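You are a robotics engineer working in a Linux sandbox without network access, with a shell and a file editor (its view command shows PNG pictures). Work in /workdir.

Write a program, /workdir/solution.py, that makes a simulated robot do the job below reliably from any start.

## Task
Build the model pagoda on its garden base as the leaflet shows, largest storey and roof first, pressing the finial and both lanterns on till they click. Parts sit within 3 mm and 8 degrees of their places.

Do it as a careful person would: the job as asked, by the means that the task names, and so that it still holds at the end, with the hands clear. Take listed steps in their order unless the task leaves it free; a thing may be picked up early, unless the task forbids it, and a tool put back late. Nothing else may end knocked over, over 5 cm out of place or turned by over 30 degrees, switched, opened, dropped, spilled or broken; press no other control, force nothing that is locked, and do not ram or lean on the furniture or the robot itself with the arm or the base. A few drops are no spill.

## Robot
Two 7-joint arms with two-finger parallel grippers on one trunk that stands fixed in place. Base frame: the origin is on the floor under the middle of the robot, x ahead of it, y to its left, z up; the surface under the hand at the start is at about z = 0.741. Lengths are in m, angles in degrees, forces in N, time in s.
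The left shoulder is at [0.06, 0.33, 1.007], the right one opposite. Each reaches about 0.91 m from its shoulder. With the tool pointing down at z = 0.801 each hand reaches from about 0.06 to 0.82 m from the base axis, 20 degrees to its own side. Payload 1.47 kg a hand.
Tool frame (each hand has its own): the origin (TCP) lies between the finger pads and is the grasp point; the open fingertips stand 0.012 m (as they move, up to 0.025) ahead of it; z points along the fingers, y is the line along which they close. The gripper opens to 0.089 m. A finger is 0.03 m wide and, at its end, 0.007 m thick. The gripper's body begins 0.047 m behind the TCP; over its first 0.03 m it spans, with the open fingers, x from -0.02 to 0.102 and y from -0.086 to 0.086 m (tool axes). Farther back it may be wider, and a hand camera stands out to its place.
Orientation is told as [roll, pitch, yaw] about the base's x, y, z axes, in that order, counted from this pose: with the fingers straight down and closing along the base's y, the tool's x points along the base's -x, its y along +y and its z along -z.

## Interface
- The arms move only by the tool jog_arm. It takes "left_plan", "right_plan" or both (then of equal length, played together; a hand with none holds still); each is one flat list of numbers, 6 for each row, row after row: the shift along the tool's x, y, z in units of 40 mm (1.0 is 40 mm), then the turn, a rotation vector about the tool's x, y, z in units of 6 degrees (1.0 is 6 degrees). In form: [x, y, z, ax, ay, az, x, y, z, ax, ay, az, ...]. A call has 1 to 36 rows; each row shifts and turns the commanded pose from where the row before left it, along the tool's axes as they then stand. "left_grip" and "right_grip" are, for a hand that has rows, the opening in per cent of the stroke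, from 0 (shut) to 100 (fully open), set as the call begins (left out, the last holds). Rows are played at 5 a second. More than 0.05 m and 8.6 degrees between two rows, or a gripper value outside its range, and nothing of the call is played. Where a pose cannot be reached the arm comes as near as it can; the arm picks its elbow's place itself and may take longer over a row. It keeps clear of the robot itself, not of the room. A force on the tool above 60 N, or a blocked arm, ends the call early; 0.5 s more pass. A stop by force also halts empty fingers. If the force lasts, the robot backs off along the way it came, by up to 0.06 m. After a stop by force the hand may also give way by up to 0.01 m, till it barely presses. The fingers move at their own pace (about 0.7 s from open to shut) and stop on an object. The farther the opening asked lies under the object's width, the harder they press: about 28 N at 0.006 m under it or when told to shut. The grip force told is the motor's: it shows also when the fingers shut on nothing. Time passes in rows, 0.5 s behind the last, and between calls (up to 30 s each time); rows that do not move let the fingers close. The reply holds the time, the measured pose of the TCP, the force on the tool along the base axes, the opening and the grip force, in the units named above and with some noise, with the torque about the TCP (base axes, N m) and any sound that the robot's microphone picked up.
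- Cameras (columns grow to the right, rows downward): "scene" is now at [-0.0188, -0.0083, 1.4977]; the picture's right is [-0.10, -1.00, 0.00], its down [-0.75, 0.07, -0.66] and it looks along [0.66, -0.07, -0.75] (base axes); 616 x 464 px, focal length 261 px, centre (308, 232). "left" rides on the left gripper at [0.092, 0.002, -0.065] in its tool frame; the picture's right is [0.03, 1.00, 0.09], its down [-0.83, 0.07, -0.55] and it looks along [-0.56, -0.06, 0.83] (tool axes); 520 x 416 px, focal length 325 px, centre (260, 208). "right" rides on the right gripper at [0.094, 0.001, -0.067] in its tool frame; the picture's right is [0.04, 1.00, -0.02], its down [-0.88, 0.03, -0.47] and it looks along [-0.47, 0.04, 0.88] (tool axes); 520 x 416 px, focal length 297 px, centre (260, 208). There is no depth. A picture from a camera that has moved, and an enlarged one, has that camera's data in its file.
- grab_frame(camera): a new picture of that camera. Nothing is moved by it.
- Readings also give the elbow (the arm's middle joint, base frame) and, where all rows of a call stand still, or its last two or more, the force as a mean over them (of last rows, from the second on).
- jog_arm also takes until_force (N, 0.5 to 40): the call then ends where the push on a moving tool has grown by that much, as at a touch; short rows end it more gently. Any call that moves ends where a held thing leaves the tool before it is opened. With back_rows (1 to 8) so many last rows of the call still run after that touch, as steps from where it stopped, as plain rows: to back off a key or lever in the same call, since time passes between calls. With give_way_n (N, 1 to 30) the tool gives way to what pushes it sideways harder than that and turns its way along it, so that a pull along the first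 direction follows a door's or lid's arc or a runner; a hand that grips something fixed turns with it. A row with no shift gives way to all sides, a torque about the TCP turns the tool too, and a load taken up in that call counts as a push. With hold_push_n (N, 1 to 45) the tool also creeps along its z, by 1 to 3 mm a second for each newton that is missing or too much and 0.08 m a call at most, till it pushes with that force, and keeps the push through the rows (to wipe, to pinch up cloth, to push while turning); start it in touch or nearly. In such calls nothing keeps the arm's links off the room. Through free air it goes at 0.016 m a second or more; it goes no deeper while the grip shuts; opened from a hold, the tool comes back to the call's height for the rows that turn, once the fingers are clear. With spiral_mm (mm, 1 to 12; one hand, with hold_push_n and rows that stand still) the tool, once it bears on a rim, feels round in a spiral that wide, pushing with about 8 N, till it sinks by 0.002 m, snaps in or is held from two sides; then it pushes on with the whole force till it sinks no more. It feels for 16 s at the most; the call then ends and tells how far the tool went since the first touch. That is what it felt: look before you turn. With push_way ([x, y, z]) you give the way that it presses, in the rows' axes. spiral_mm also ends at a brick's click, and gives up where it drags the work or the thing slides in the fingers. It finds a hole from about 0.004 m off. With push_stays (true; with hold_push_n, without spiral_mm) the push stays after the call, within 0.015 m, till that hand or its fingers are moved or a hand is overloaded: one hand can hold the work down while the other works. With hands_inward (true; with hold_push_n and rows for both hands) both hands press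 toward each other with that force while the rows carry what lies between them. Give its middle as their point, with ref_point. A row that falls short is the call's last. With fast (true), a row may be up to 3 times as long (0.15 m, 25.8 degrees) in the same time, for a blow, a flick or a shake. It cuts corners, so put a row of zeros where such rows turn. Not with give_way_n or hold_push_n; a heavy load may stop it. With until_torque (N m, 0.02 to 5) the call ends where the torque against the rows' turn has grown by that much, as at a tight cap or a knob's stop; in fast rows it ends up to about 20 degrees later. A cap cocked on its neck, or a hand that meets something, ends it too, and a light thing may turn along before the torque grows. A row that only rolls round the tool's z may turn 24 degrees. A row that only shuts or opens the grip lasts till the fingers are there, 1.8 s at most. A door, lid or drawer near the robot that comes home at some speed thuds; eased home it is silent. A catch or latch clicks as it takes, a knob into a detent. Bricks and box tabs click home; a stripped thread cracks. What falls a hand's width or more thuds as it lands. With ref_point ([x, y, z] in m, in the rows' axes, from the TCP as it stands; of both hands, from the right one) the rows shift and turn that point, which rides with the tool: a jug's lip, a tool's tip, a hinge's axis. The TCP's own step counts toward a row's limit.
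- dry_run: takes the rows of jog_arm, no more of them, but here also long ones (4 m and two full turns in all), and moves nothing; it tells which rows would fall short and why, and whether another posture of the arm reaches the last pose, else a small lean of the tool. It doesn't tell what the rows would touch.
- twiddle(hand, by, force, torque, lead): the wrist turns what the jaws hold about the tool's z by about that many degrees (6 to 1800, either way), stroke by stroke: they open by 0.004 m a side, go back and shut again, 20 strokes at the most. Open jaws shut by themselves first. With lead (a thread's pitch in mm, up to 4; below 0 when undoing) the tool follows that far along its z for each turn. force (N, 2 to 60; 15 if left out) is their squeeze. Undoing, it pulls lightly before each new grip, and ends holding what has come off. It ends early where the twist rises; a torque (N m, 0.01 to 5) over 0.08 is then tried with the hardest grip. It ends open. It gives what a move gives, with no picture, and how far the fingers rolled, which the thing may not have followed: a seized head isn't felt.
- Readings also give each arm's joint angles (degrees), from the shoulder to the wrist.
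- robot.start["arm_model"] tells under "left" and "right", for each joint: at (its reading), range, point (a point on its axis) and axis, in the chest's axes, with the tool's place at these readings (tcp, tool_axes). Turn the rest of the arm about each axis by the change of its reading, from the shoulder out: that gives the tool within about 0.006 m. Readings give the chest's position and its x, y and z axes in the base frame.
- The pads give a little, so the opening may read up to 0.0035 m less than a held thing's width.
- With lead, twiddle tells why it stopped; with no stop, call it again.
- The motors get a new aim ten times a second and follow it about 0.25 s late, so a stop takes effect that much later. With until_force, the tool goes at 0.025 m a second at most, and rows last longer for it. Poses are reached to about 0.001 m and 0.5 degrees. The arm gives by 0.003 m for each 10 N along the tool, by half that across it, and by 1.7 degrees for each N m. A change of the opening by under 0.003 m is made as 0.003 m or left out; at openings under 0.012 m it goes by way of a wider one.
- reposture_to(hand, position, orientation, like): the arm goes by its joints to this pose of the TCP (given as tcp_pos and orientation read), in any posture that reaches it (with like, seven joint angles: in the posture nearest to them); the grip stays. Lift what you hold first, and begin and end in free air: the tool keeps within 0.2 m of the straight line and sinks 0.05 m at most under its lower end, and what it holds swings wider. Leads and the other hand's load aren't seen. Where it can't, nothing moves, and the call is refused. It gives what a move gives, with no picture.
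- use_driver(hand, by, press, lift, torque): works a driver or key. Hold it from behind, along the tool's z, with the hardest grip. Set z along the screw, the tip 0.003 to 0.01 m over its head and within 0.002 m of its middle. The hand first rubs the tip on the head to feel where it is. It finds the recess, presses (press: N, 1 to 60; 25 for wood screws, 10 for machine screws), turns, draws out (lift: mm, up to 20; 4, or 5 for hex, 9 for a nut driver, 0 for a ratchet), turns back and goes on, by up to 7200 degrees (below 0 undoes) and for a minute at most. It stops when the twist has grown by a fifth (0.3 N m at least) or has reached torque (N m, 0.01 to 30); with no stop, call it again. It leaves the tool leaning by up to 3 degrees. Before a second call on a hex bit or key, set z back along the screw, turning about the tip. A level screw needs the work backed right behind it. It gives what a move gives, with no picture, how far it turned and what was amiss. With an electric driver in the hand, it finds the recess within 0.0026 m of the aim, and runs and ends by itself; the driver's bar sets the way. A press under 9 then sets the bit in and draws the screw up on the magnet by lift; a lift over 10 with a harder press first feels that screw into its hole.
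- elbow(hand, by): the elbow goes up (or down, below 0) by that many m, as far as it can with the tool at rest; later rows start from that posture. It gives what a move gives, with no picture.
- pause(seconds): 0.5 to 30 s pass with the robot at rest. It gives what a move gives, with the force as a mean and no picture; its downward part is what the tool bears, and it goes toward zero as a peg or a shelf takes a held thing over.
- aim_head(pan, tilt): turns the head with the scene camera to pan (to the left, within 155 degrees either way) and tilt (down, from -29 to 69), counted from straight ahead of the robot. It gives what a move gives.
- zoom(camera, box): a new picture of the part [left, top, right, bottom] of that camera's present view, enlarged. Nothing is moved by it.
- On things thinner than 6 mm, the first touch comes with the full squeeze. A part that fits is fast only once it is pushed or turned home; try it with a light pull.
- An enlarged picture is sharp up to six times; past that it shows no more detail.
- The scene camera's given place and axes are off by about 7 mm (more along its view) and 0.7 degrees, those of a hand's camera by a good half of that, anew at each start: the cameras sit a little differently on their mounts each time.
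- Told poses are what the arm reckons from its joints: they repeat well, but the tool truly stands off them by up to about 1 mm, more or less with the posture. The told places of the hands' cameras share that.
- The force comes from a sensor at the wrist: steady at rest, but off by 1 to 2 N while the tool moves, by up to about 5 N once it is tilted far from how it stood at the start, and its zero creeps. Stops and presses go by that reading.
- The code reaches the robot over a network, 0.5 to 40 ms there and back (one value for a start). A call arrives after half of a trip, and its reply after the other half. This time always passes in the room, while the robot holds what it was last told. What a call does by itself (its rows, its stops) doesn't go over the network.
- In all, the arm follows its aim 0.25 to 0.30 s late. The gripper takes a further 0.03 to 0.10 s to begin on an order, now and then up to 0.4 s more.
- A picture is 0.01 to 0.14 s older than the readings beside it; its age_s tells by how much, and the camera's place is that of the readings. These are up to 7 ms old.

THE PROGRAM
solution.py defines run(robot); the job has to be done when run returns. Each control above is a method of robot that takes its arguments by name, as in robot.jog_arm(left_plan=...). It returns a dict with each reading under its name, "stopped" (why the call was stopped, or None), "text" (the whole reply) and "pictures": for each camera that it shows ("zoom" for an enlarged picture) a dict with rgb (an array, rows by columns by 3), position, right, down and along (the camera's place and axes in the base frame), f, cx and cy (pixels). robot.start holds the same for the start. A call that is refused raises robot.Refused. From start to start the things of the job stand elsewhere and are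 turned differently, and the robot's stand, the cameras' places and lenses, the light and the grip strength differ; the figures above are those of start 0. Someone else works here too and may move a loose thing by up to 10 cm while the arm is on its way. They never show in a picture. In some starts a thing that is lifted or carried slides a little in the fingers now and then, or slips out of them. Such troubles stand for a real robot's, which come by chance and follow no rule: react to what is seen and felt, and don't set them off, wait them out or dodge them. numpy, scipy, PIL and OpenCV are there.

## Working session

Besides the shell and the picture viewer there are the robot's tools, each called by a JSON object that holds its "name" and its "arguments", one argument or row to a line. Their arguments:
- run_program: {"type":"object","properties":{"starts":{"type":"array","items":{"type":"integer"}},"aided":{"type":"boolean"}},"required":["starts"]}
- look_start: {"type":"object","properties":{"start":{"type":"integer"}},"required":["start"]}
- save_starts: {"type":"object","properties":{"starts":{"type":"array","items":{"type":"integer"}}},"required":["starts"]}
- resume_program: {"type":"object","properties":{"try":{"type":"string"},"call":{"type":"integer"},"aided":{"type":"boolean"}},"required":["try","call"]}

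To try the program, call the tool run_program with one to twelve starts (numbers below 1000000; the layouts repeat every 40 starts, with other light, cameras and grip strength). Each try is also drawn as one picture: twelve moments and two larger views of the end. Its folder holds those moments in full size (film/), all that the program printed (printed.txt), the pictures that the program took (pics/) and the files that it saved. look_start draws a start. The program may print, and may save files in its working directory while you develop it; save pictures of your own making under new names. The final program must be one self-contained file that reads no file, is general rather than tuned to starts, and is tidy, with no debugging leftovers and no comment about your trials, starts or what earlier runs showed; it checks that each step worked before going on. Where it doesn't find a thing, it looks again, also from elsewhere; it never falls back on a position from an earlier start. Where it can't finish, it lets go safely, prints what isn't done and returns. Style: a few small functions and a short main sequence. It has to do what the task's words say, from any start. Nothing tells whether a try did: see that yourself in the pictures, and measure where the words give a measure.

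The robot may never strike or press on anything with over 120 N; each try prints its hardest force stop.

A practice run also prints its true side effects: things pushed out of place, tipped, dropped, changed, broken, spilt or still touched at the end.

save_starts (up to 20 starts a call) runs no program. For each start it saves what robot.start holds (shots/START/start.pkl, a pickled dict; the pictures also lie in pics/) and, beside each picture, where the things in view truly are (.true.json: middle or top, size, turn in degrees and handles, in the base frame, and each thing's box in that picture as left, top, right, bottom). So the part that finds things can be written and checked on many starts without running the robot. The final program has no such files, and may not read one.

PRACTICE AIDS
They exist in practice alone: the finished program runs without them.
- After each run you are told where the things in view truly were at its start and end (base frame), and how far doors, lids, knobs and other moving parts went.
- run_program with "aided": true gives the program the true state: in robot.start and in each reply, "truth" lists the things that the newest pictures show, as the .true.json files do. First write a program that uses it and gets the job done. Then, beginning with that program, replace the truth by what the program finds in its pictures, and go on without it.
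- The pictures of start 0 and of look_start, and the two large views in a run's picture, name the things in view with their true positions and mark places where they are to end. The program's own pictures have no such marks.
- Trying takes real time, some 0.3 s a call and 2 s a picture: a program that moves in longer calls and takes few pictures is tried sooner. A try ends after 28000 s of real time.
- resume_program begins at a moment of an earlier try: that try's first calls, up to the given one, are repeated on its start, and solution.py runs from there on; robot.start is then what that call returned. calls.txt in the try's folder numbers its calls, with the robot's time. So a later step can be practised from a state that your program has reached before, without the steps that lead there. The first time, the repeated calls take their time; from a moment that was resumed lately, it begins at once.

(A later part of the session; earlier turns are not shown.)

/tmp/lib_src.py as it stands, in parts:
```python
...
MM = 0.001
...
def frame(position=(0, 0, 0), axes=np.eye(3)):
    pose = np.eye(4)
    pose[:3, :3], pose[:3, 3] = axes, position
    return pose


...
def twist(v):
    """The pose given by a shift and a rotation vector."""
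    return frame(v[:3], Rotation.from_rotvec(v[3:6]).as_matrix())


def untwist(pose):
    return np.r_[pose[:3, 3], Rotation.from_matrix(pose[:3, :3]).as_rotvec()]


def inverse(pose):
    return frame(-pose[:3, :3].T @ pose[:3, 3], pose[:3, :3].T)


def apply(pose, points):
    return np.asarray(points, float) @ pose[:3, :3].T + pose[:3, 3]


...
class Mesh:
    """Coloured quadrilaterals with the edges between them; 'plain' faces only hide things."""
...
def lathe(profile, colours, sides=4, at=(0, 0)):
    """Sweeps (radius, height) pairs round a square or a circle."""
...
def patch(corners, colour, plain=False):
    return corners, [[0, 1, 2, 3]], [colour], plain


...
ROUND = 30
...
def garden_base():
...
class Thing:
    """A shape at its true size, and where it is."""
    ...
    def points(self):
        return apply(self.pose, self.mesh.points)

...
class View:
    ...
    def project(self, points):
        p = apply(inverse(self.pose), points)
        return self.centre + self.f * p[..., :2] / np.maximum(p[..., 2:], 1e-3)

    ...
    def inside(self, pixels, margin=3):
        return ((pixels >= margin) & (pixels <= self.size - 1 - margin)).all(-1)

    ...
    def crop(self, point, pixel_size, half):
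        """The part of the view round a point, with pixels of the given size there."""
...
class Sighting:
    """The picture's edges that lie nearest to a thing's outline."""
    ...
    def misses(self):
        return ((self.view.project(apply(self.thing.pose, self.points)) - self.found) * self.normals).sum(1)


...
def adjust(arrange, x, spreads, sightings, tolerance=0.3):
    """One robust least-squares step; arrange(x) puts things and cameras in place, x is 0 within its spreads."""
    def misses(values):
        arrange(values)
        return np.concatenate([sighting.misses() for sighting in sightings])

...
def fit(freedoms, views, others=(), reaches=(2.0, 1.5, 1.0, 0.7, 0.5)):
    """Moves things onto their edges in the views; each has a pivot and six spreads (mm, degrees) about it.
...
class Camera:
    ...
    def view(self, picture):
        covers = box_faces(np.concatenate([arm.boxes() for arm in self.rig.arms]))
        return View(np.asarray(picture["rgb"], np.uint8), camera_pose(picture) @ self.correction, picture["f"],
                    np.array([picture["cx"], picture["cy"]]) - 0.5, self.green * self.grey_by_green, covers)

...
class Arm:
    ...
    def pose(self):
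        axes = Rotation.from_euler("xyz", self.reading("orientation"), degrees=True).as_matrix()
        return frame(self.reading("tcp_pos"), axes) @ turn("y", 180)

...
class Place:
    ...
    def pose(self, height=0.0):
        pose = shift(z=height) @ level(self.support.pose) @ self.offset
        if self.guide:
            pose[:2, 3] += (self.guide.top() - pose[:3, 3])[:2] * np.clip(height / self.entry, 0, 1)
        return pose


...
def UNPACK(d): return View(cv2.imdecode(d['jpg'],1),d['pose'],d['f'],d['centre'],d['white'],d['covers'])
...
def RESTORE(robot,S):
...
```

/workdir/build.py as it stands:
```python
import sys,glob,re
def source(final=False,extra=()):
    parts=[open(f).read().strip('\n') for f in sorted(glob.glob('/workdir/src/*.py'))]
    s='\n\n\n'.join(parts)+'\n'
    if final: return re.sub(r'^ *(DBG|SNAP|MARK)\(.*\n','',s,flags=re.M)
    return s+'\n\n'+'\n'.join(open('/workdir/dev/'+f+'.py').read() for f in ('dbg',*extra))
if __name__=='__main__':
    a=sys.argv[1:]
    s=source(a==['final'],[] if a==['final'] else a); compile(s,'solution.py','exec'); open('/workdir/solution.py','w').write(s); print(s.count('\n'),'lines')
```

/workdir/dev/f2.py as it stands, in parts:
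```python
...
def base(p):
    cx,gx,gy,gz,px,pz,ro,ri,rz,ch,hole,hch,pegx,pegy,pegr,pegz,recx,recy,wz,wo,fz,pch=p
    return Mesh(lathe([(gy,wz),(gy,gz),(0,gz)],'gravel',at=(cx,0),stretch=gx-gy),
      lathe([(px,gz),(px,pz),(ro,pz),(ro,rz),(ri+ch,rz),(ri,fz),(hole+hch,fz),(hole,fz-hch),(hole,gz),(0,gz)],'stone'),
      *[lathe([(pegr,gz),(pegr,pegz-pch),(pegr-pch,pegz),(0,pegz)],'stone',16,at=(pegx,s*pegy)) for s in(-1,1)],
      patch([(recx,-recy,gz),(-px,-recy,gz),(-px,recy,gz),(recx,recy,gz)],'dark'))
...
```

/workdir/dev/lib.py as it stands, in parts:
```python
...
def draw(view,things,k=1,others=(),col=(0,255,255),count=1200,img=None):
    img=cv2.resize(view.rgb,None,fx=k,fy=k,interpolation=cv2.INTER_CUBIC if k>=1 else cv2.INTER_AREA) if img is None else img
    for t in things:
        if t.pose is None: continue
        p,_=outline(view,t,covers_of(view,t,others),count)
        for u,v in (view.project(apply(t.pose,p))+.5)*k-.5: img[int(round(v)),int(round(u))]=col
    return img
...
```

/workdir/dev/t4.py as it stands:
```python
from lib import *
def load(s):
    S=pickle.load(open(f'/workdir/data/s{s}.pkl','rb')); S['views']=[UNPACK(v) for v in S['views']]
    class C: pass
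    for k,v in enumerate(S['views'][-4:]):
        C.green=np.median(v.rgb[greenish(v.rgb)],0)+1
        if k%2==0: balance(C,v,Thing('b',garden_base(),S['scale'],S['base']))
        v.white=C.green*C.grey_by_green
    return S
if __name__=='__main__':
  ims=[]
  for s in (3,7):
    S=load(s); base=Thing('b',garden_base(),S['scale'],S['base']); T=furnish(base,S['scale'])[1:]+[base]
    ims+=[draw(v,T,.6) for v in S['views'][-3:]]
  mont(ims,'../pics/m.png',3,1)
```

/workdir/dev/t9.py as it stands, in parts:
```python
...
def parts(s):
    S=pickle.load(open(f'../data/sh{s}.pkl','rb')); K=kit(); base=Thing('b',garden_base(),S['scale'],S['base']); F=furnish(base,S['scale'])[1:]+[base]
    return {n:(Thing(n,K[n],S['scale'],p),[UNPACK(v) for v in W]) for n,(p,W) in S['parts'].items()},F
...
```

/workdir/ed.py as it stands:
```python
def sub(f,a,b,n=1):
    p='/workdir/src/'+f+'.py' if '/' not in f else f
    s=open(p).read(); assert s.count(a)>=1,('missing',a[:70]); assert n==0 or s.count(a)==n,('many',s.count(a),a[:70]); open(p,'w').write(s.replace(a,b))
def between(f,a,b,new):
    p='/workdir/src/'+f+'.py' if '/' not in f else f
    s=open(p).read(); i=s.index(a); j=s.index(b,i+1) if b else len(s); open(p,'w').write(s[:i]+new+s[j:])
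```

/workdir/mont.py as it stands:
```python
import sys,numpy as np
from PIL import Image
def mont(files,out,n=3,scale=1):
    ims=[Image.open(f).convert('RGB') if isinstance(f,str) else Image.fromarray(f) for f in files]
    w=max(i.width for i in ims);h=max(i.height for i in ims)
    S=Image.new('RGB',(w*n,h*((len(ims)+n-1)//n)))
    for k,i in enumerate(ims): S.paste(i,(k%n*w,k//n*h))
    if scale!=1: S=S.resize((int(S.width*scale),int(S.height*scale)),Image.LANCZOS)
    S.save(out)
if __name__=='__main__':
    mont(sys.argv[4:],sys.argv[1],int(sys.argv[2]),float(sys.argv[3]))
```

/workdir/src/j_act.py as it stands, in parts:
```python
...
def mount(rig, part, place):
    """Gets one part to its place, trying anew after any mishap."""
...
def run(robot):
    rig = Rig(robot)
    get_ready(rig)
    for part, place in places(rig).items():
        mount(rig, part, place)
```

```bash
cd /workdir/runs; for d in 016_* 017_*; do echo $d; grep -v seek $d/dbg.txt | cut -c1-330; done
```

```text
016_start10
  72 ===== 0 left lantern call 83 t 87.900
  80 inspect left lantern 0.585 <738.1 -264.5 757.0 y19.9 t0.1>
  85   plan left lantern 0.536 [inf 0.51] [0.52 0.52]
  85 move left lantern right 0.536 tool <-2.9 0.0 44.7 y0.0 t170.0> to <607.6 20.3 770.0 y2.4 t0.0>
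  94   hover 0.474 <738.0 -264.6 757.1 y19.9 t0.1> <735.6 -265.7 844.7 y19.8 t170.1>
 100   gripped None 20.197 20.200 16.8000 [-0.20 0.10 0.10] [0.18 -0.30 0.38 -1.92 0.24 0.22]
 113   watch 0.347 off [-0.46 0.64 24.96 -0.04 0.07 0.56] moved [-0.64 -0.59 -0.02 0.04 -0.06 -0.52]
 118   watch 0.338 off [-0.18 -0.44 5.08 -0.12 -0.03 0.69] moved [-0.14 0.02 -0.04 0.03 0.10 -0.63]
 122   lower None [0.32 0.09 1.48] [-1.00 -0.50 3.20]
 128   press None 0.605 t: 128.5
left_tcp_pos: [0.4578, 0.1113, 0.9271]
left_orientation: [0.1, 59.9, 150.6]
left_contact_force: [0.6, 0.3, -0.2]
left_wrist_torque: [0.01, 0.03, -0.07]
left_width: 0.0889
left_grasp_force: 0.1
left_joint angles: [25.7, -0.8, 1.8, 167.5, -2.4, -46.5, 0.7]
left_elbow: [0.103, 0.308, 1.3011]
right_tcp_pos: [0.6087, 0.0205, 0.815]
right_orientation: [-0.1, 10.7, -179.0]
right_contact_force: [-2.1, -2.6, 13.2]
right_wrist_torque: [-0.09, 0.0, 0.01]
right_width: 0.0202
right_grasp_force: 16.6
right_joint angles: [36.9, 38.7, -3.5, 90.7, -5.2, 41.8, 36.9]
right_elbow: [0.241, -0.1981, 1.2032]
right joints allow a turn about the tool's z of: [170.0, -240.0]
chest position: [-0.0004, -0.0002, 1.0071]
chest axes: [[1.0, 0.0, 0.0003], [0.0, 1.0, 0.0001], [-0.0003, -0.0001, 1.0]]
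head pan, tilt: [0.0, 49.0]
 137   press None -7.667 t: 131.6
left_tcp_pos: [0.4577, 0.1113, 0.9272]
left_orientation: [0.1, 59.9, 150.6]
left_contact_force: [0.7, 0.4, -0.2]
left_wrist_torque: [0.0, 0.03, -0.09]
left_width: 0.0889
left_grasp_force: 0.1
left_joint angles: [25.7, -0.8, 1.8, 167.5, -2.4, -46.5, 0.7]
left_elbow: [0.103, 0.308, 1.3011]
right_tcp_pos: [0.6104, 0.0229, 0.8067]
right_orientation: [-0.6, 11.2, -179.0]
right_contact_force: [-2.2, -2.0, 20.7]
right_wrist_torque: [-0.04, -0.05, 0.01]
right_width: 0.0194
right_grasp_force: 15.5
right_joint angles: [36.9, 39.5, -3.5, 91.1, -5.3, 39.9, 37.1]
right_elbow: [0.243, -0.1958, 1.2001]
right joints allow a turn about the tool's z of: [170.0, -240.0]
chest position: [-0.0005, -0.0002, 1.0071]
chest axes: [[1.0, 0.0, 0.0005], [0.0, 1.0, 0.0001], [-0.0005, -0.0001, 1.0]]
head pan, tilt: [0.0, 49.0]
 147   press None -17.098 t: 135.6
left_tcp_pos: [0.4573, 0.1112, 0.9275]
left_orientation: [0.1, 59.9, 150.5]
left_contact_force: [0.9, 0.4, -0.1]
left_wrist_torque: [0.0, 0.07, -0.09]
left_width: 0.0889
left_grasp_force: 0.1
left_joint angles: [25.7, -0.8, 1.8, 167.5, -2.4, -46.5, 0.7]
left_elbow: [0.103, 0.308, 1.3011]
right_tcp_pos: [0.6105, 0.0217, 0.7973]
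right_orientation: [-0.3, 10.6, -179.1]
right_contact_force: [-10.3, -8.6, 38.1]
right_wrist_torque: [-0.36, 0.64, -0.02]
right_width: 0.0194
right_grasp_force: 16.4
right_joint angles: [36.6, 40.8, -3.4, 90.3, -5.1, 40.0, 36.9]
right_elbow: [0.2468, -0.1942, 1.194]
right joints allow a turn about the tool's z of: [170.0, -240.0]
chest position: [-0.0008, -0.0003, 1.007]
chest axes: [[1.0, 0.0, 0.001], [0.0, 1.0, 0.0002], [-0.001, -0.0002, 1.0]]
head pan, tilt: [0.0, 49.0]
 159   jumped [0.12 0.19]
 159   watch 0.189 off [4.95 -0.54 9.18 -1.25 2.90 -1.84] moved [0.81 -1.84 9.15 -1.64 3.48 -1.61]
 159 TROUBLE the left lantern did not stay where it was put
 159 Traceback (most recent call last):
  File "solution.py", line 1671, in run
    mount(rig,part,place)
    ~~~~~^^^^^^^^^^^^^^^^
  File "solution.py", line 1592, in mount
    if carry_out(rig, move) and move.place.support is place.support:
       ~~~~~~~~~^^^^^^^^^^^
  File "solution.py", line 1580, in carry_out
    raise Trouble(f"the {part.name} did not stay where it was put")
<run_path>.Trouble: the left lantern did not stay where it was put

 161 done 142.500
017_start3
  70 ===== 0 left lantern call 86 t 93.100
  77 inspect left lantern 0.476 <655.1 -191.0 764.6 y95.9 t85.6>
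  84   plan left lantern 1.501 [1.14 0.81] [0.51 0.55]
  84 move left lantern left 1.501 tool <-21.4 0.0 35.9 y180.0 t140.0> to <525.8 173.2 769.8 y-174.0 t0.0>
  96   hover 0.483 <655.3 -190.1 764.4 y95.9 t85.6> <651.6 -157.0 826.9 y-83.6 t134.4>
 102   gripped None 20.987 20.400 16.8000 [-0.40 0.20 0.50] [-0.26 -0.31 -0.69 -3.30 0.06 -0.18]
 119   watch 0.400 off [1.02 0.24 24.64 0.66 0.00 0.08] moved [-0.73 -0.12 0.38 -0.59 -0.09 0.53]
 125   watch 0.401 off [-1.37 -0.82 3.09 0.41 -0.22 -0.70] moved [2.28 -0.36 0.22 0.35 -0.22 0.75]
 130   watch 0.410 off [0.58 -0.20 6.34 -0.08 0.05 0.51] moved [-1.30 0.03 -0.67 -0.43 0.17 -0.56]
 135   lower stopped in row 8 (left hand): the force on the tool changed by as much as was asked; the commanded pose now lies on the row's line, as far along as the tool got [-0.29 -0.09 1.61] [0.30 0.30 1.10]
 141    !! 127 jog_arm [[heard snap]] stopped in row 8 (left hand): the force on the tool changed by as much as was asked; the commanded pose now lies on the row's line, as far along as the tool got
 141   press stopped in row 8 (left hand): the force on the tool changed by as much as was asked; the commanded pose now lies on the row's line, as far along as the tool got 0.512 t: 146.7
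left_tcp_pos: [0.5471, 0.1754, 0.807]
left_orientation: [-1.1, -39.8, -173.0]
left_contact_force: [1.2, 0.1, 0.1]
left_wrist_torque: [-0.09, 0.02, 0.06]
left_width: 0.0204
left_grasp_force: 16.9
left_joint angles: [10.4, 52.3, 2.7, 67.3, 9.5, 98.6, 17.6]
left_elbow: [0.3191, 0.28, 1.145]
right_tcp_pos: [0.467, 0.1056, 0.8269]
right_orientation: [0.0, 60.1, -132.8]
right_contact_force: [-0.6, -1.7, 1.9]
right_wrist_torque: [-0.1, 0.12, 0.11]
right_width: 0.0888
right_grasp_force: 0.1
right_joint angles: [46.7, 36.5, 0.0, 134.9, -0.5, -51.5, 0.1]
right_elbow: [0.209, -0.1719, 1.211]
left joints allow a turn about the tool's z of: [220.0, -170.0]
chest position: [-0.0001, -0.0001, 1.0071]
chest axes: [[1.0, 0.0, 0.0], [0.0, 1.0, 0.0], [0.0, 0.0, 1.0]]
head pan, tilt: [0.0, 49.1]
heard: snap
stopped in row 8 (left hand): the force on the tool changed by as much as was asked; the commanded pose now lies on the row's line, as far along as the tool got
 150   press stopped in row 13 (left hand): the force on the tool changed by as much as was asked; the commanded pose now lies on the row's line, as far along as the tool got 0.362 t: 149.8
left_tcp_pos: [0.5472, 0.1753, 0.8067]
left_orientation: [-1.1, -40.2, -173.2]
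left_contact_force: [0.3, 0.5, 1.4]
left_wrist_torque: [-0.05, 0.1, 0.07]
left_width: 0.0204
left_grasp_force: 16.4
left_joint angles: [10.4, 52.8, 2.8, 66.6, 9.4, 99.2, 17.5]
left_elbow: [0.3202, 0.2799, 1.142]
right_tcp_pos: [0.4669, 0.1056, 0.8269]
right_orientation: [0.0, 60.1, -132.8]
right_contact_force: [-0.6, -1.4, 1.8]
right_wrist_torque: [-0.11, 0.11, 0.09]
right_width: 0.0888
right_grasp_force: 0.0
right_joint angles: [46.7, 36.5, 0.0, 134.9, -0.5, -51.5, 0.1]
right_elbow: [0.209, -0.1719, 1.211]
left joints allow a turn about the tool's z of: [220.0, -170.0]
chest position: [-0.0001, -0.0001, 1.0071]
chest axes: [[1.0, 0.0, 0.0], [0.0, 1.0, 0.0], [0.0, 0.0, 1.0]]
head pan, tilt: [0.0, 49.1]
stopped in row 13 (left hand): the force on the tool changed by as much as was asked; the commanded pose now lies on the row's line, as far along as the tool got
 161   press None -7.590 t: 153.7
left_tcp_pos: [0.5497, 0.1751, 0.7989]
left_orientation: [-0.4, -39.8, -173.8]
left_contact_force: [-4.9, 2.0, 25.7]
left_wrist_torque: [-0.14, 0.3, -0.05]
left_width: 0.0192
left_grasp_force: 13.3
left_joint angles: [10.3, 53.7, 2.9, 66.3, 9.3, 98.2, 16.9]
left_elbow: [0.3221, 0.2799, 1.1378]
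right_tcp_pos: [0.4665, 0.1056, 0.8272]
right_orientation: [0.0, 60.2, -132.8]
right_contact_force: [-0.7, -1.5, 1.7]
right_wrist_torque: [-0.09, 0.1, 0.09]
right_width: 0.0888
right_grasp_force: 0.0
right_joint angles: [46.7, 36.5, 0.0, 134.9, -0.5, -51.5, 0.1]
right_elbow: [0.209, -0.1719, 1.211]
left joints allow a turn about the tool's z of: [220.0, -170.0]
chest position: [-0.0006, -0.0002, 1.0071]
chest axes: [[1.0, 0.0, 0.0006], [0.0, 1.0, 0.0001], [-0.0006, -0.0001, 1.0]]
head pan, tilt: [0.0, 49.1]
 165    !! 130 jog_arm [[heard pop]] None
 169   watch 0.404 off [-0.09 0.20 1.41 0.04 0.02 0.45] moved [-2.58 -0.01 1.41 0.49 0.09 0.73]
 169 ===== 1 right lantern call 135 t 157.700
 181 inspect right lantern 0.501 <710.9 -102.0 764.7 y162.6 t85.5>
 188   plan right lantern 1.397 [0.93 0.74] [0.52 0.52]
 188 move right lantern left 1.397 tool <-21.4 0.0 35.9 y180.0 t140.0> to <536.2 73.6 769.8 y-174.0 t0.0>
 200   hover 0.482 <710.8 -101.4 765.0 y162.5 t85.5> <678.5 -91.4 827.6 y-17.4 t134.4>
 207   gripped None 20.987 20.400 16.5000 [-0.30 0.30 0.30] [-0.22 0.08 0.93 2.44 1.49 -0.69]
 225   watch 0.370 off [0.57 1.12 25.47 -0.13 0.39 1.27] moved [-0.89 0.50 0.35 -0.92 0.37 -0.92]
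 230   watch 0.355 off [-1.16 0.08 3.99 -0.08 0.20 0.08] moved [0.78 0.09 0.32 -0.01 -0.10 -0.05]
 235   watch 0.350 off [-0.76 0.05 6.18 -0.17 -0.27 -0.38] moved [0.36 -0.04 -0.99 0.33 -0.06 0.37]
 237   lower stopped in row 5 (left hand): the force on the tool changed by as much as was asked; the commanded pose now lies on the row's line, as far along as the tool got [-0.25 -0.12 5.72] [-0.20 0.50 0.30]
 240   watch 0.374 off [0.70 -0.10 7.48 0.37 0.55 -0.16] moved [-0.78 0.15 0.67 -0.17 0.43 -0.21]
 245   watch 0.363 off [-1.32 -0.12 4.48 -0.17 -0.07 0.22] moved [1.12 0.01 -0.54 0.11 -0.14 0.14]
 249   lower stopped in row 7 (left hand): the force on the tool changed by as much as was asked; the commanded pose now lies on the row's line, as far along as the tool got [-0.79 0.13 4.86] [0.20 0.40 0.50]
 252   watch 0.372 off [1.41 0.01 8.14 -0.10 0.12 -0.29] moved [-1.26 -0.08 0.51 0.27 0.20 0.42]
 257   watch 0.373 off [-1.01 0.41 5.19 0.40 -0.01 -0.46] moved [1.10 0.09 -0.55 0.08 -0.02 0.15]
 261   lower stopped in row 7 (left hand): the force on the tool changed by as much as was asked; the commanded pose now lies on the row's line, as far along as the tool got [-0.53 0.11 5.06] [0.20 0.30 0.40]
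 263 TROUBLE the right lantern does not go in
 263 Traceback (most recent call last):
  File "solution.py", line 1671, in run
    mount(rig,part,place)
    ~~~~~^^^^^^^^^^^^^^^^
  File "solution.py", line 1592, in mount
    if carry_out(rig, move) and move.place.support is place.support:
       ~~~~~~~~~^^^^^^^^^^^
  File "solution.py", line 1573, in carry_out
    put(rig, move)
    ~~~^^^^^^^^^^^
  File "solution.py", line 1556, in put
    raise Trouble(f"the {part.name} does not go in")
<run_path>.Trouble: the right lantern does not go in

 265 done 229.000
```

```bash
cd /workdir/runs && sed -n '125,134p' 017_start3/calls.txt | cut -c1-150; ls 016_start10 017_start3 | grep jpg | tr '\n' ' '; cd .. ; python3 -c "
import cv2,glob
from mont import mont
mont([cv2.imread(f)[...,::-1] for f in sorted(glob.glob('runs/016_start10/s*watch*.jpg'))],'pics/m.png',1,1)
mont([cv2.imread(f)[...,::-1] for f in sorted(glob.glob('runs/017_start3/s*watch*.jpg'))[:4]],'pics/m2.png',1,1)"
```

```text
125 141.9 s zoom
126 144.6 s jog_arm
127 146.7 s jog_arm
128 149.8 s jog_arm
129 153.7 s jog_arm
130 155.8 s jog_arm
131 157.7 s jog_arm
132 157.7 s grab_frame
133 157.7 s grab_frame
134 157.8 s zoom
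s002_inspect_leftlantern.jpg s003_hover_leftlantern.jpg s004_watch_leftlantern.jpg s005_watch_leftlantern.jpg s006_watch_leftlantern.jpg s002_inspect_leftlantern.jpg s003_hover_leftlantern.jpg s004_watch_leftlantern.jpg s005_watch_leftlantern.jpg s006_watch_leftlantern.jpg s007_watch_leftlantern.jpg s008_inspect_rightlantern.jpg s009_hover_rightlantern.jpg s010_watch_rightlantern.jpg s011_watch_rightlantern.jpg s012_watch_rightlantern.jpg s013_watch_rightlantern.jpg s014_watch_rightlantern.jpg s015_watch_rightlantern.jpg s016_watch_rightlantern.jpg 
```

View /workdir/pics/m.png

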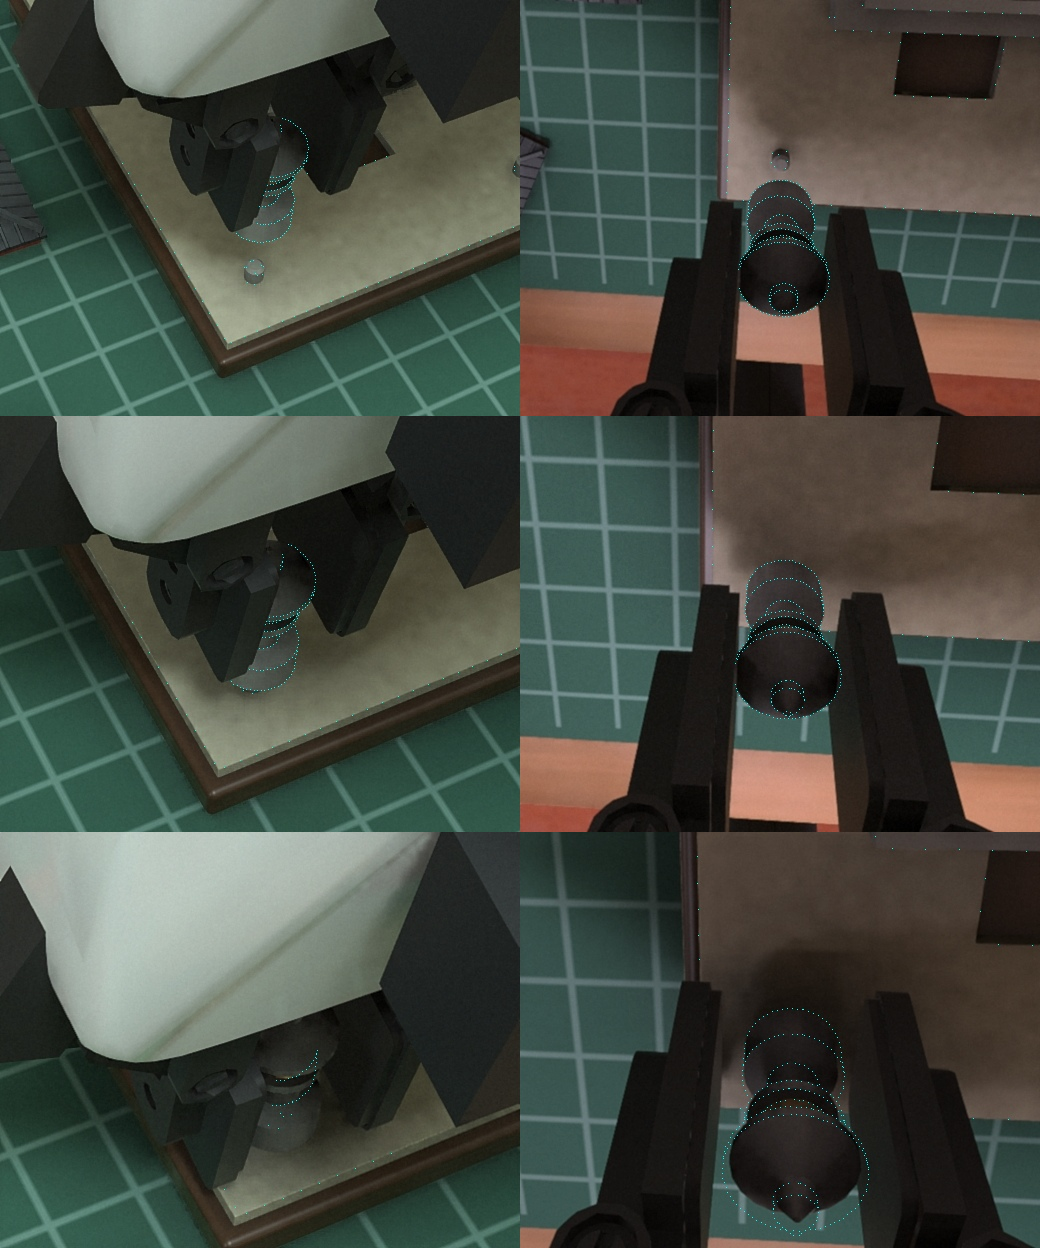

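View /workdir/pics/m2.png

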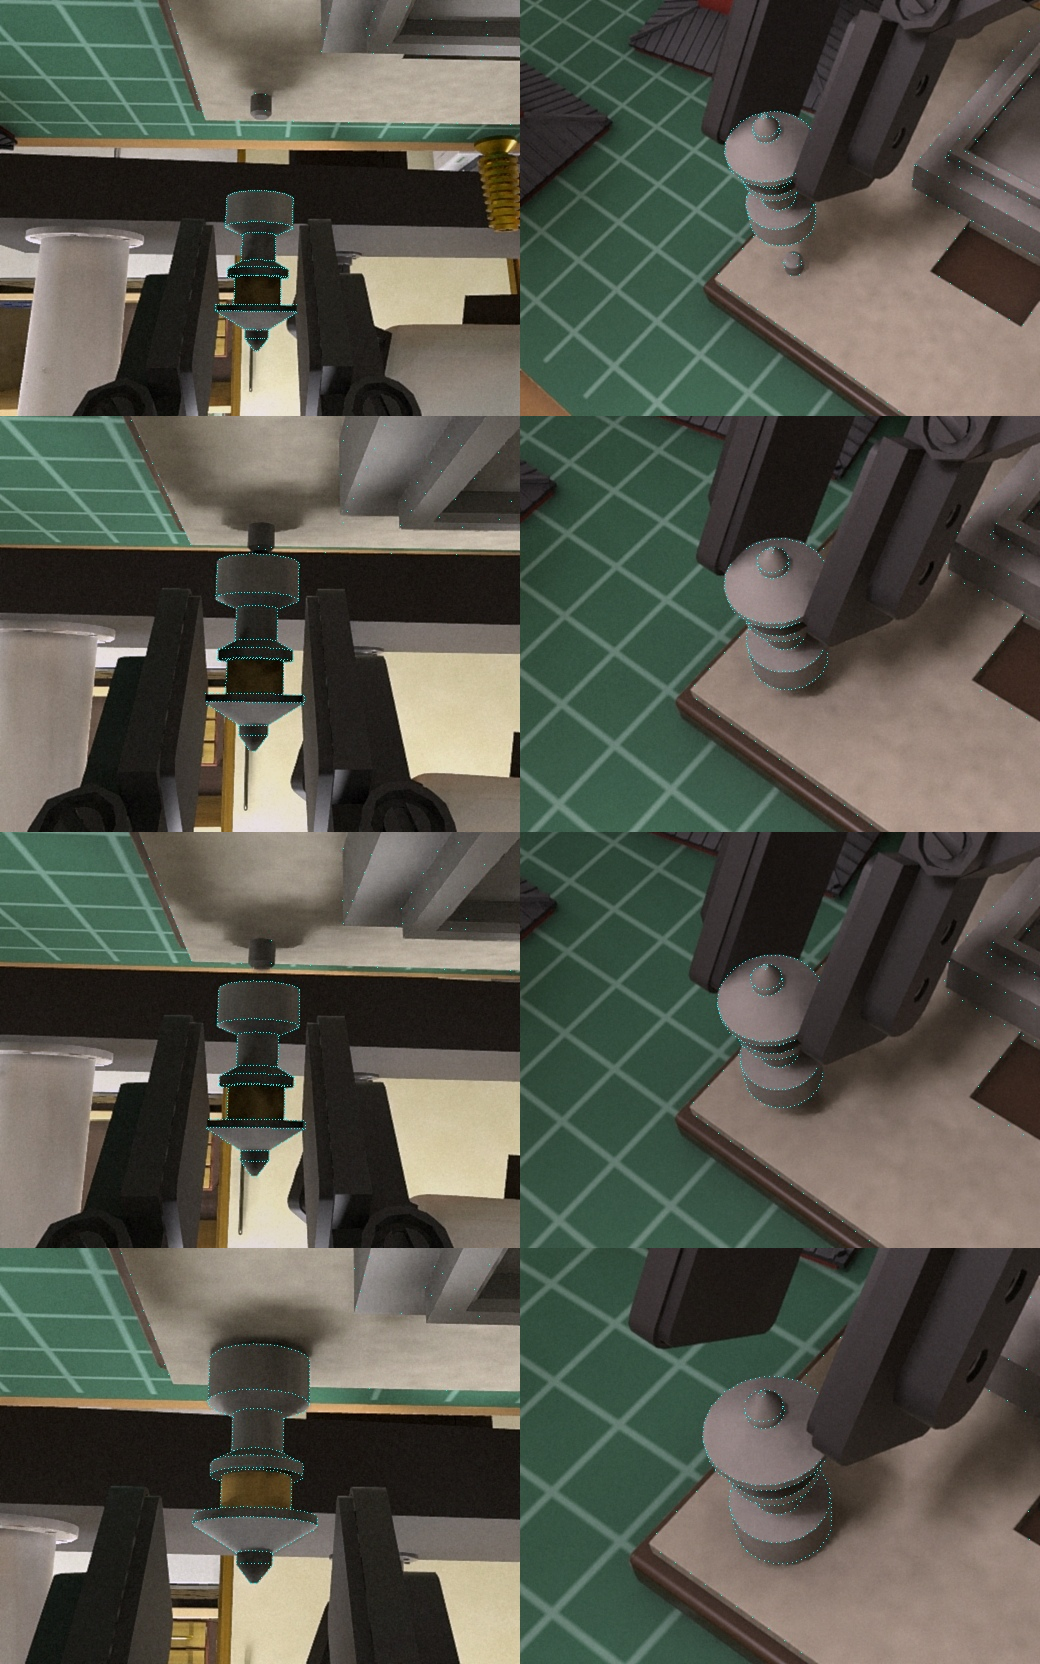

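```bash
cd /workdir/dev && cat >> lib.py <<'E'
def snap(f):
    f=glob.glob('/workdir/runs/'+f+'*.pkl')[0]; D=pickle.load(open(f,'rb')); return RESTORE(None,D['state']),[UNPACK(v) for v in D['views']]
def six(T): return untwist(T)*np.repeat([1000,57.3],3)
E
cat > w1.py <<'E'
from lib import *
for k in (4,5,6,10,11,12,13,14,15,16):
    rig,V=snap('017_start3/s%03d'%k); part=rig.parts[k>8]; arm=rig.arms[0]
    W=fit([(rig.base, rig.base.pose, (0.05, 0.05, 0.05, 0.01, 0.01, 0.02))],V,rig.things)
    print(k,'tool',six(inverse(rig.base.pose)@arm.pose)[:3],'hold',six(inverse(arm.pose)@part.pose)[:3],*[(v.pose-a.pose@a.mount@a.camera.correction)[:3,3]*1000 for v,a in zip(V,rig.arms)],*[(w.pose-v.pose)[:3,3]*1000 for v,w in zip(V,W)])
E
python3 w1.py
```

```text
4 tool [-63.355  50.489  79.663] hold [ 6.155  0.545 42.303] [-0.33  -0.537  0.329] [-0.803  0.303 -0.049] [-0.12  -0.007 -0.04 ] [-0.001  0.098 -0.052]
5 tool [-62.427  50.699  59.647] hold [ 8.265  0.003 42.551] [ 0.678  0.114 -1.217] [-0.052  0.274  0.217] [ 0.061  0.082 -0.138] [-0.004 -0.033  0.071]
6 tool [-63.988  50.251  61.647] hold [ 7.09   0.268 41.855] [ 0.039 -0.197  0.09 ] [0.038 0.304 0.226] [-0.298 -0.031 -0.021] [-0.005 -0.044  0.09 ]
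10 tool [-64.048 -50.39   79.267] hold [ 6.234  1.056 40.607] [-0.156 -1.151  0.162] [-0.711 -0.714 -0.093] [-0.238 -0.132 -0.092] [-0.057 -0.059  0.05 ]
11 tool [-62.575 -49.671  58.451] hold [ 6.942  1.147 40.942] [ 0.112 -1.382 -0.424] [-0.767 -0.815 -0.111] [ 0.148 -0.278 -0.519] [-0.082 -0.065  0.167]
12 tool [-63.593 -49.889  59.941] hold [ 7.249  0.92  39.967] [ 0.164 -1.177 -0.021] [ 0.285 -0.704  0.116] [ 0.356 -0.322 -1.185] [ 0.012 -0.046  0.08 ]
13 tool [-64.544 -49.199  61.549] hold [ 6.772  1.163 40.574] [-0.029 -1.35  -0.083] [-0.815 -0.77   0.035] [-0.194 -0.088 -0.079] [-0.07  -0.082  0.138]
14 tool [-63.334 -49.354  58.639] hold [ 7.792  1.109 40.05 ] [ 0.822 -1.33  -0.323] [ 0.229 -0.701  0.025] [ 0.266 -0.144 -0.044] [-0.011 -0.04   0.14 ]
15 tool [-64.893 -49.709  61.936] hold [ 6.659  0.894 40.542] [-0.134 -1.168 -0.015] [-0.831 -0.74   0.062] [-0.124 -0.077 -0.036] [-0.071 -0.057  0.136]
16 tool [-63.581 -49.771  59.223] hold [ 7.739  0.946 40.   ] [ 0.553 -1.125 -0.3  ] [ 0.218 -0.66   0.106] [ 0.177 -0.229 -0.596] [ 0.002 -0.027  0.097]
```

```bash
cd /workdir/dev && cat > w2.py <<'E'
from lib import *
ims=[]
for f,j,p in (('016_start10/s005',0,(-98.9,65.3,13.4)),('017_start3/s005',1,(-98.9,65.3,13.4)),('017_start3/s011',1,(-98.9,-55.3,13.4)),('017_start3/s012',1,(-98.9,-55.3,13.4)),('017_start3/s012',0,(-81.6,-48.2,13.4)),('017_start3/s013',0,(-81.6,-48.2,13.4))):
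    rig,V=snap(f); v=V[j].crop(apply(rig.base.pose,np.array(p)*rig.base.mm),.08e-3,250)
    ims.append(draw(v,[rig.base,*rig.parts[:2]],1,rig.things,count=3000))
mont(ims,'../pics/m.png',3,1)
E
python3 w2.py; cat refine.py t9.py
```

```text
from t9 import *
def refine(make,p0,cases,sig=.7,reaches=(1.5,1,.8,.6,.5,.4,.4,.3)):
    """cases: (thing,views,others,key); make(p,key)->pieces"""
    names=list(p0); v0=np.array([p0[n] for n in names],float); n=len(v0)
    sp=[np.full(n,sig)]
    for t,V,F,key in cases: sp+=[np.r_[[.003]*3,[.03]*2,1e-4 if t.shape.period==ROUND else .03],np.full(3*len(V),.0005)]
    sp=np.concatenate(sp); x=np.zeros(len(sp)); P0=[c[0].pose for c in cases]; E0=[[v.pose for v in c[1]] for c in cases]; SS=[]
    def pts(x,t,key): return np.concatenate([np.array(q[0],float) for q in make(dict(zip(names,v0+x[:n])),key)])*t.mm
    def arrange(x):
        k=n
        for (t,V,F,key),p,E in zip(cases,P0,E0):
            t.pose=p@twist(x[k:k+6]); k+=6; t.now=pts(x,t,key)
            for v,e in zip(V,E): v.pose=frame(x[k:k+3])@e; k+=3
        for s in SS: s.points=s.thing.now[s.e[:,0]]*(1-s.fr)+s.thing.now[s.e[:,1]]*s.fr
    for r in reaches:
        SS.clear()
        for t,V,F,key in cases:
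            t.mesh=Mesh(make(dict(zip(names,v0+x[:n])),key),t.mm)
            for v in V:
                s=Sighting(v,t,F,r*MM)
                if not len(s.points): continue
                a,b=t.mesh.points[t.mesh.edges.T]; d=b-a; fr=np.clip(((s.points[:,None]-a)*d).sum(2)/(d*d).sum(1),0,1)
                j=np.linalg.norm(a+fr[...,None]*d-s.points[:,None],axis=2).argmin(1); s.e=t.mesh.edges[j]; s.fr=fr[np.arange(len(j)),j][:,None]; SS.append(s)
        x=adjust(arrange,x,sp,SS)
    print(' '.join('%s=%.2f'%kv for kv in zip(names,v0+x[:n])),'| clear %.2f miss %.2f'%(np.mean([s.clear.mean() for s in SS]),np.median(np.abs(np.concatenate([s.misses() for s in SS])))))
    print('   ',[('%.1f/%.1f'%((t.pose[2,3]-F[-1].pose[2,3])*1000,angle(t.pose[:3,2],UP))) for t,V,F,key in cases])
    return dict(zip(names,v0+x[:n]))
def cases(names,starts=(38,2)):
    out=[]
    for s in starts:
        D,F=parts(s)
        for n in names:
            if n not in D: continue
            p,V=D[n]
            if n=='ringed spire' and s==38: p.pose=guess(p,V,np.array([.427,-.099,F[-1].pose[2,3]]),F)[1]
            settle(p,V,F,(3,2,1.5,1)); out.append((p,V,F,n))
    return out
if __name__=='__main__':
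  def spire(p,key):
    rings=[(a,z+dz) for r,z in np.linspace((p['r0'],p['z0']),(p['r1'],p['z1']),9) for a,dz in ((p['core'],0),(r,0),(r,p['th']),(p['core'],p['th']))]
    return [lathe([(p['h0'],0),(p['R'],0),(p['R'],p['a']),(p['core'],p['b']),*rings,(p['core'],p['H']),(p['h1'],p['H']),(p['h1'],1),(p['h0'],0)],'gold',20)]
  C=cases(['ringed spire']); refine(spire,dict(r0=7.8,z0=8,r1=6.1,z1=34.6,core=4.6,th=1.5,h0=3.1,h1=2.8,R=8.6,a=1.9,b=5.8,H=38),C)
  ims=[draw(v,[c[0]],1.15,c[2],count=1000)[:,60:-60] for c in C for v in c[1][:2]]
  def rf(p,key):
    k=key[-1]; e,r=p['e'+k],p['r'+k]
    return [lathe([(p['hole'],0),(e-p['u'],0),(e-p['u'],p['z0']),(e,p['z1']),(r,p['j']),(r,p['H']),(r-p['w1'],p['H']),(r-p['w2'],p['H']-p['c']),(r-p['w2'],p['f']),(p['hole'],p['f']),(p['hole'],0)],['any','red','any','slate','red','red','red','red','slate','any'])]
  C=cases(['roof 1','roof 3','roof 5']); refine(rf,dict(e1=49.7,e3=42,e5=34.3,r1=25,r3=20.35,r5=14.05,hole=9.7,u=.3,z0=1.5,z1=3,j=13.1,H=20,w1=1.,w2=2.2,c=1.2,f=11),C)
  ims+=[draw(v,[c[0]],1.7,c[2],count=700)[115:-115,203:-203] for c in C[-2:] for v in c[1][1:3]]
  mont(ims,'../pics/m.png',4,1)
  def prof(pr,sides=20):
    return (lambda p,key:[lathe([(p['r%d'%i] if r else 0,p['z%d'%i] if z else 0) for i,(r,z) in enumerate(pr)],'gold',sides)]),{k+str(i):v for i,rz in enumerate(pr) for k,v in zip('rz',rz)}
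  refine(*prof([(2.6, 0), (6.6, 0), (6.45, 8.65), (3.6, 10.5), (6.0, 14.4), (5.7, 18.3), (3.2, 21.25),(0.7, 24), (0, 24)]),cases(['finial']))
  refine(*prof([(4, 0), (10.75, 0), (11.55, 0.8), (11.55, 11.5), (2.87, 11.5), (2.87, 1.1)],4),cases(['spire block']))
  refine(lambda p,key:storey(p['w'+key[-1]],p['h'+key[-1]]).pieces,dict(w1=24.95,h1=32.3,w4=17.85,h4=25.8),cases(['storey 1','storey 4']))
from lib import *
def parts(s):
    S=pickle.load(open(f'../data/sh{s}.pkl','rb')); K=kit(); base=Thing('b',garden_base(),S['scale'],S['base']); F=furnish(base,S['scale'])[1:]+[base]
    return {n:(Thing(n,K[n],S['scale'],p),[UNPACK(v) for v in W]) for n,(p,W) in S['parts'].items()},F
if __name__=='__main__':
  ims=[]
  for a in sys.argv[1:]:
    s,n=a.split(':'); D,F=parts(s); p,V=D[n]
    DBG(n,settle(p,V,F,(3,2,1.5,1,.7,.5)),LASTMARK[0],p.pose,p.mm*1000)
    ims+=[draw(v,[p],1.15,F,count=400)[:,60:-60] for v in V]
  mont(ims,'../pics/m.png',4,1)
```

View /workdir/pics/m.png

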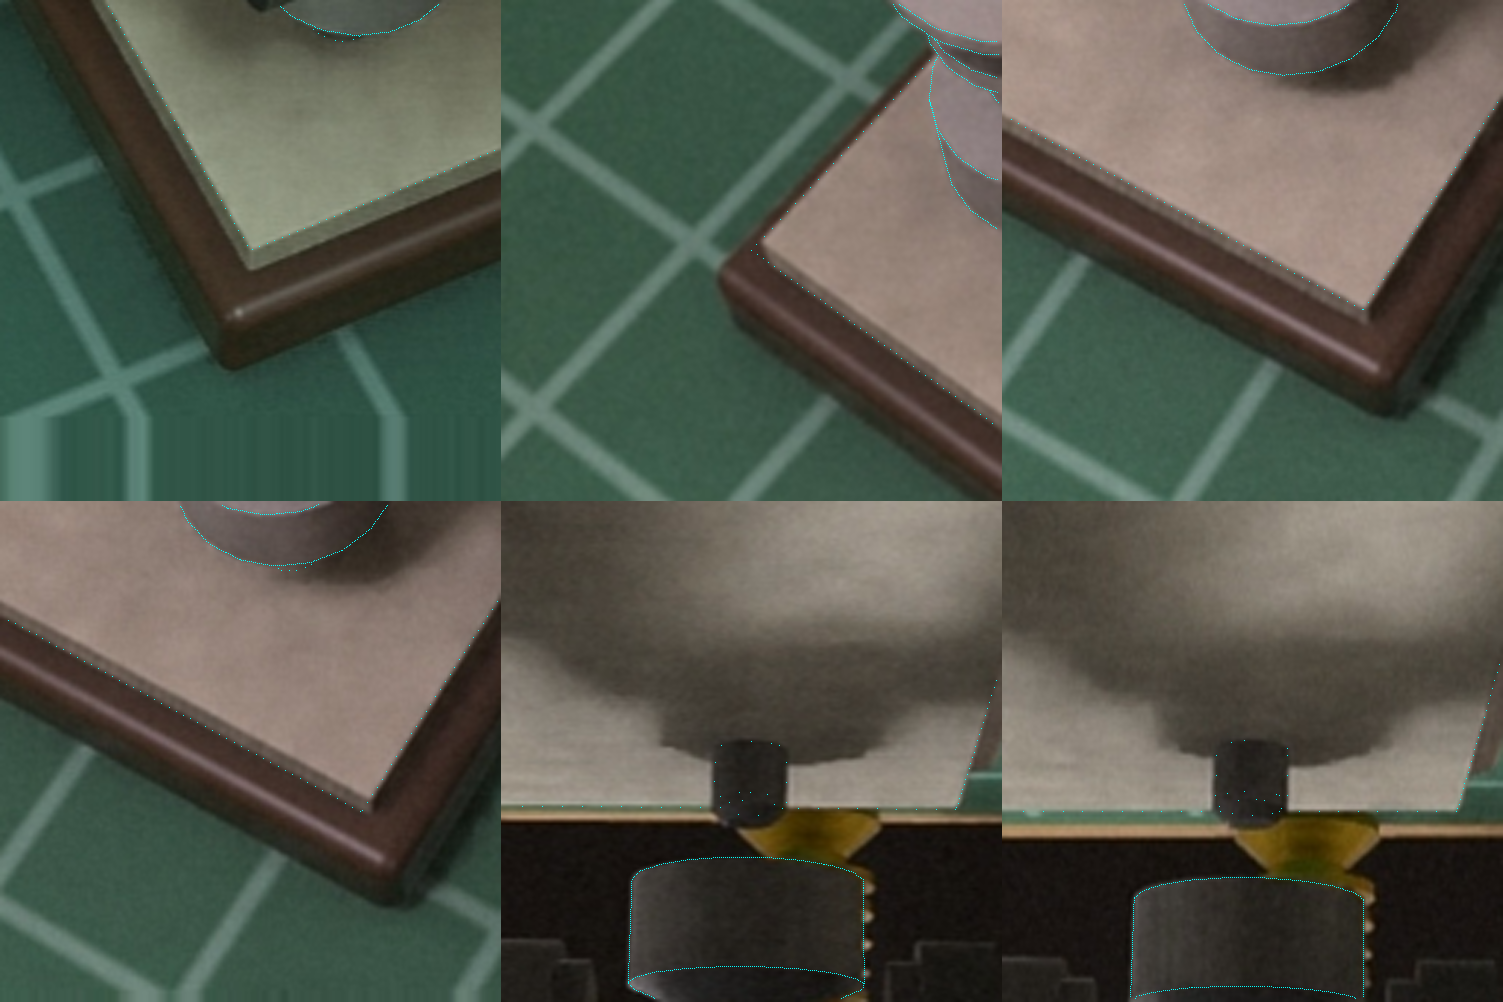

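```bash
cd /workdir && python3 - <<'E'
from ed import *
between('c_vision',"    stops = np.arange(0.7, run[-1]","    for quads, slack in",'''    stops = np.arange(0.7, run[-1], max(2.0, run[-1] / count / 10))
    k = np.searchsorted(run, stops) - 1
    begin, end = mesh.points[edges[k].T]
    spots = begin + (end - begin) * ((stops - run[k]) / (run[k + 1] - run[k]))[:, None]
    placed = apply(thing.pose, spots)
    keep = view.inside(view.project(placed))
    keep &= np.diff(np.cumsum(keep) * count // max(keep.sum(), 1), prepend=0) > 0
''')
E
cd dev && cat > refine.py <<'E'
from lib import *
def refine(make,p0,cases,sig=.7,reaches=(1.,.8,.6,.5,.4,.4,.3),free=1):
    """cases: (thing,views,others,key); make(p,key)->pieces"""
    names=list(p0); v0=np.array([p0[n] for n in names],float); n=len(v0)
    sp=[np.full(n,sig)]
    for t,V,F,key in cases: sp+=[free*np.r_[[.003]*3,[.03]*2,1e-4 if t.shape.period==ROUND else .03],np.full(3*len(V),.0005)]
    sp=np.concatenate(sp); x=np.zeros(len(sp)); P0=[c[0].pose for c in cases]; E0=[[v.pose for v in c[1]] for c in cases]; SS=[]
    def pts(x,t,key): return np.concatenate([np.array(q[0],float) for q in make(dict(zip(names,v0+x[:n])),key)])*t.mm
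    def arrange(x):
        k=n
        for (t,V,F,key),p,E in zip(cases,P0,E0):
            t.pose=p@twist(x[k:k+6]); k+=6; t.now=pts(x,t,key)
            for v,e in zip(V,E): v.pose=frame(x[k:k+3])@e; k+=3
        for s in SS: s.points=s.thing.now[s.e[:,0]]*(1-s.fr)+s.thing.now[s.e[:,1]]*s.fr
    for r in reaches:
        SS.clear()
        for t,V,F,key in cases:
            t.mesh=Mesh(make(dict(zip(names,v0+x[:n])),key),t.mm)
            for v in V:
                s=Sighting(v,t,F,r*MM)
                if not len(s.points): continue
                a,b=t.mesh.points[t.mesh.edges.T]; d=b-a; fr=np.clip(((s.points[:,None]-a)*d).sum(2)/(d*d).sum(1),0,1)
                j=np.linalg.norm(a+fr[...,None]*d-s.points[:,None],axis=2).argmin(1); s.e=t.mesh.edges[j]; s.fr=fr[np.arange(len(j)),j][:,None]; SS.append(s)
        x=adjust(arrange,x,sp,SS)
    print(' '.join('%s=%.2f'%kv for kv in zip(names,v0+x[:n])),'| clear %.2f miss %.2f'%(np.mean([s.clear.mean() for s in SS]),np.median(np.abs(np.concatenate([s.misses() for s in SS])))))
    return dict(zip(names,v0+x[:n]))
E
cat > w3.py <<'E'
from refine import *
from t4 import load
def oblong(profile,x,y,col):
    P,F,C,pl=lathe(profile,col); P=np.array(P); P[:,0]+=np.where(np.tile([1,0,0,1],len(profile)),x[1],x[0]); P[:,1]+=np.where(np.tile([1,1,0,0],len(profile)),y,-y); return P,F,C,pl
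def mk(p,key):
    return [patch([(p['x0'],-p['y'],13.44),(p['x1'],-p['y'],13.44),(p['x1'],p['y'],13.44),(p['x0'],p['y'],13.44)],'gravel',True),
      oblong([(0,p['zs']),(0,13.44)],(p['x0'],p['x1']),p['y'],'any'),
      lathe([(p['P'],13.44),(p['P'],p['zp']),(p['R'],p['zp']),(p['R'],p['zr']),(p['r1'],p['zr']),(p['r2'],p['zc']),(p['r2'],p['zf']),(p['h1'],p['zf']),(p['h0'],p['zh']),(p['h0'],13.4)],['stone']*8+['any']),
      *[lathe([(p['pr'],13.44),(p['pr'],p['pz']),(p['pr2'],p['pz2']),(0,p['pz2'])],'any',20,(p['px'],s*p['py'])) for s in (-1,1)],
      patch([(p['rx'],-p['ry'],13.45),(-p['P'],-p['ry'],13.45),(-p['P'],p['ry'],13.45),(p['rx'],p['ry'],13.45)],'any')]
C=[]
for f in ('016_start10/s004','017_start3/s004','017_start3/s006','017_start3/s010','017_start3/s013'):
    rig,V=snap(f); C.append((rig.base,V,rig.things,0))
for s in (2,7):
    S=load(s); print(len(S['views'])); C.append((Thing('b',garden_base(),S['scale'],S['base']),S['views'][1:-4],[],0))
refine(mk,dict(x0=-98.88,x1=56.64,y=65.28,zs=11.52,P=36.48,zp=24.96,R=29.8,zr=27.3,r1=26.5,r2=25.4,zc=26.1,zf=24.96,h1=6.5,h0=5.2,zh=23.7,pr=2.88,pz=18.2,pr2=1.9,pz2=19.2,px=-81.6,py=48,rx=-58.7,ry=14.9),C,free=.1)
mont([draw(v,[c[0]],1.3,c[2],count=900) for c in (C[1],C[3],C[-1]) for v in c[1][:2]],'../pics/m.png',2,1)
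E
python3 w3.py
```

```text
6
4
x0=-98.81 x1=56.64 y=65.21 zs=10.13 P=36.43 zp=25.01 R=29.69 zr=26.91 r1=26.49 r2=24.97 zc=26.00 zf=24.60 h1=6.50 h0=5.24 zh=23.75 pr=2.81 pz=18.25 pr2=1.74 pz2=19.19 px=-81.49 py=48.01 rx=-58.63 ry=14.92 | clear 0.77 miss 0.20
```

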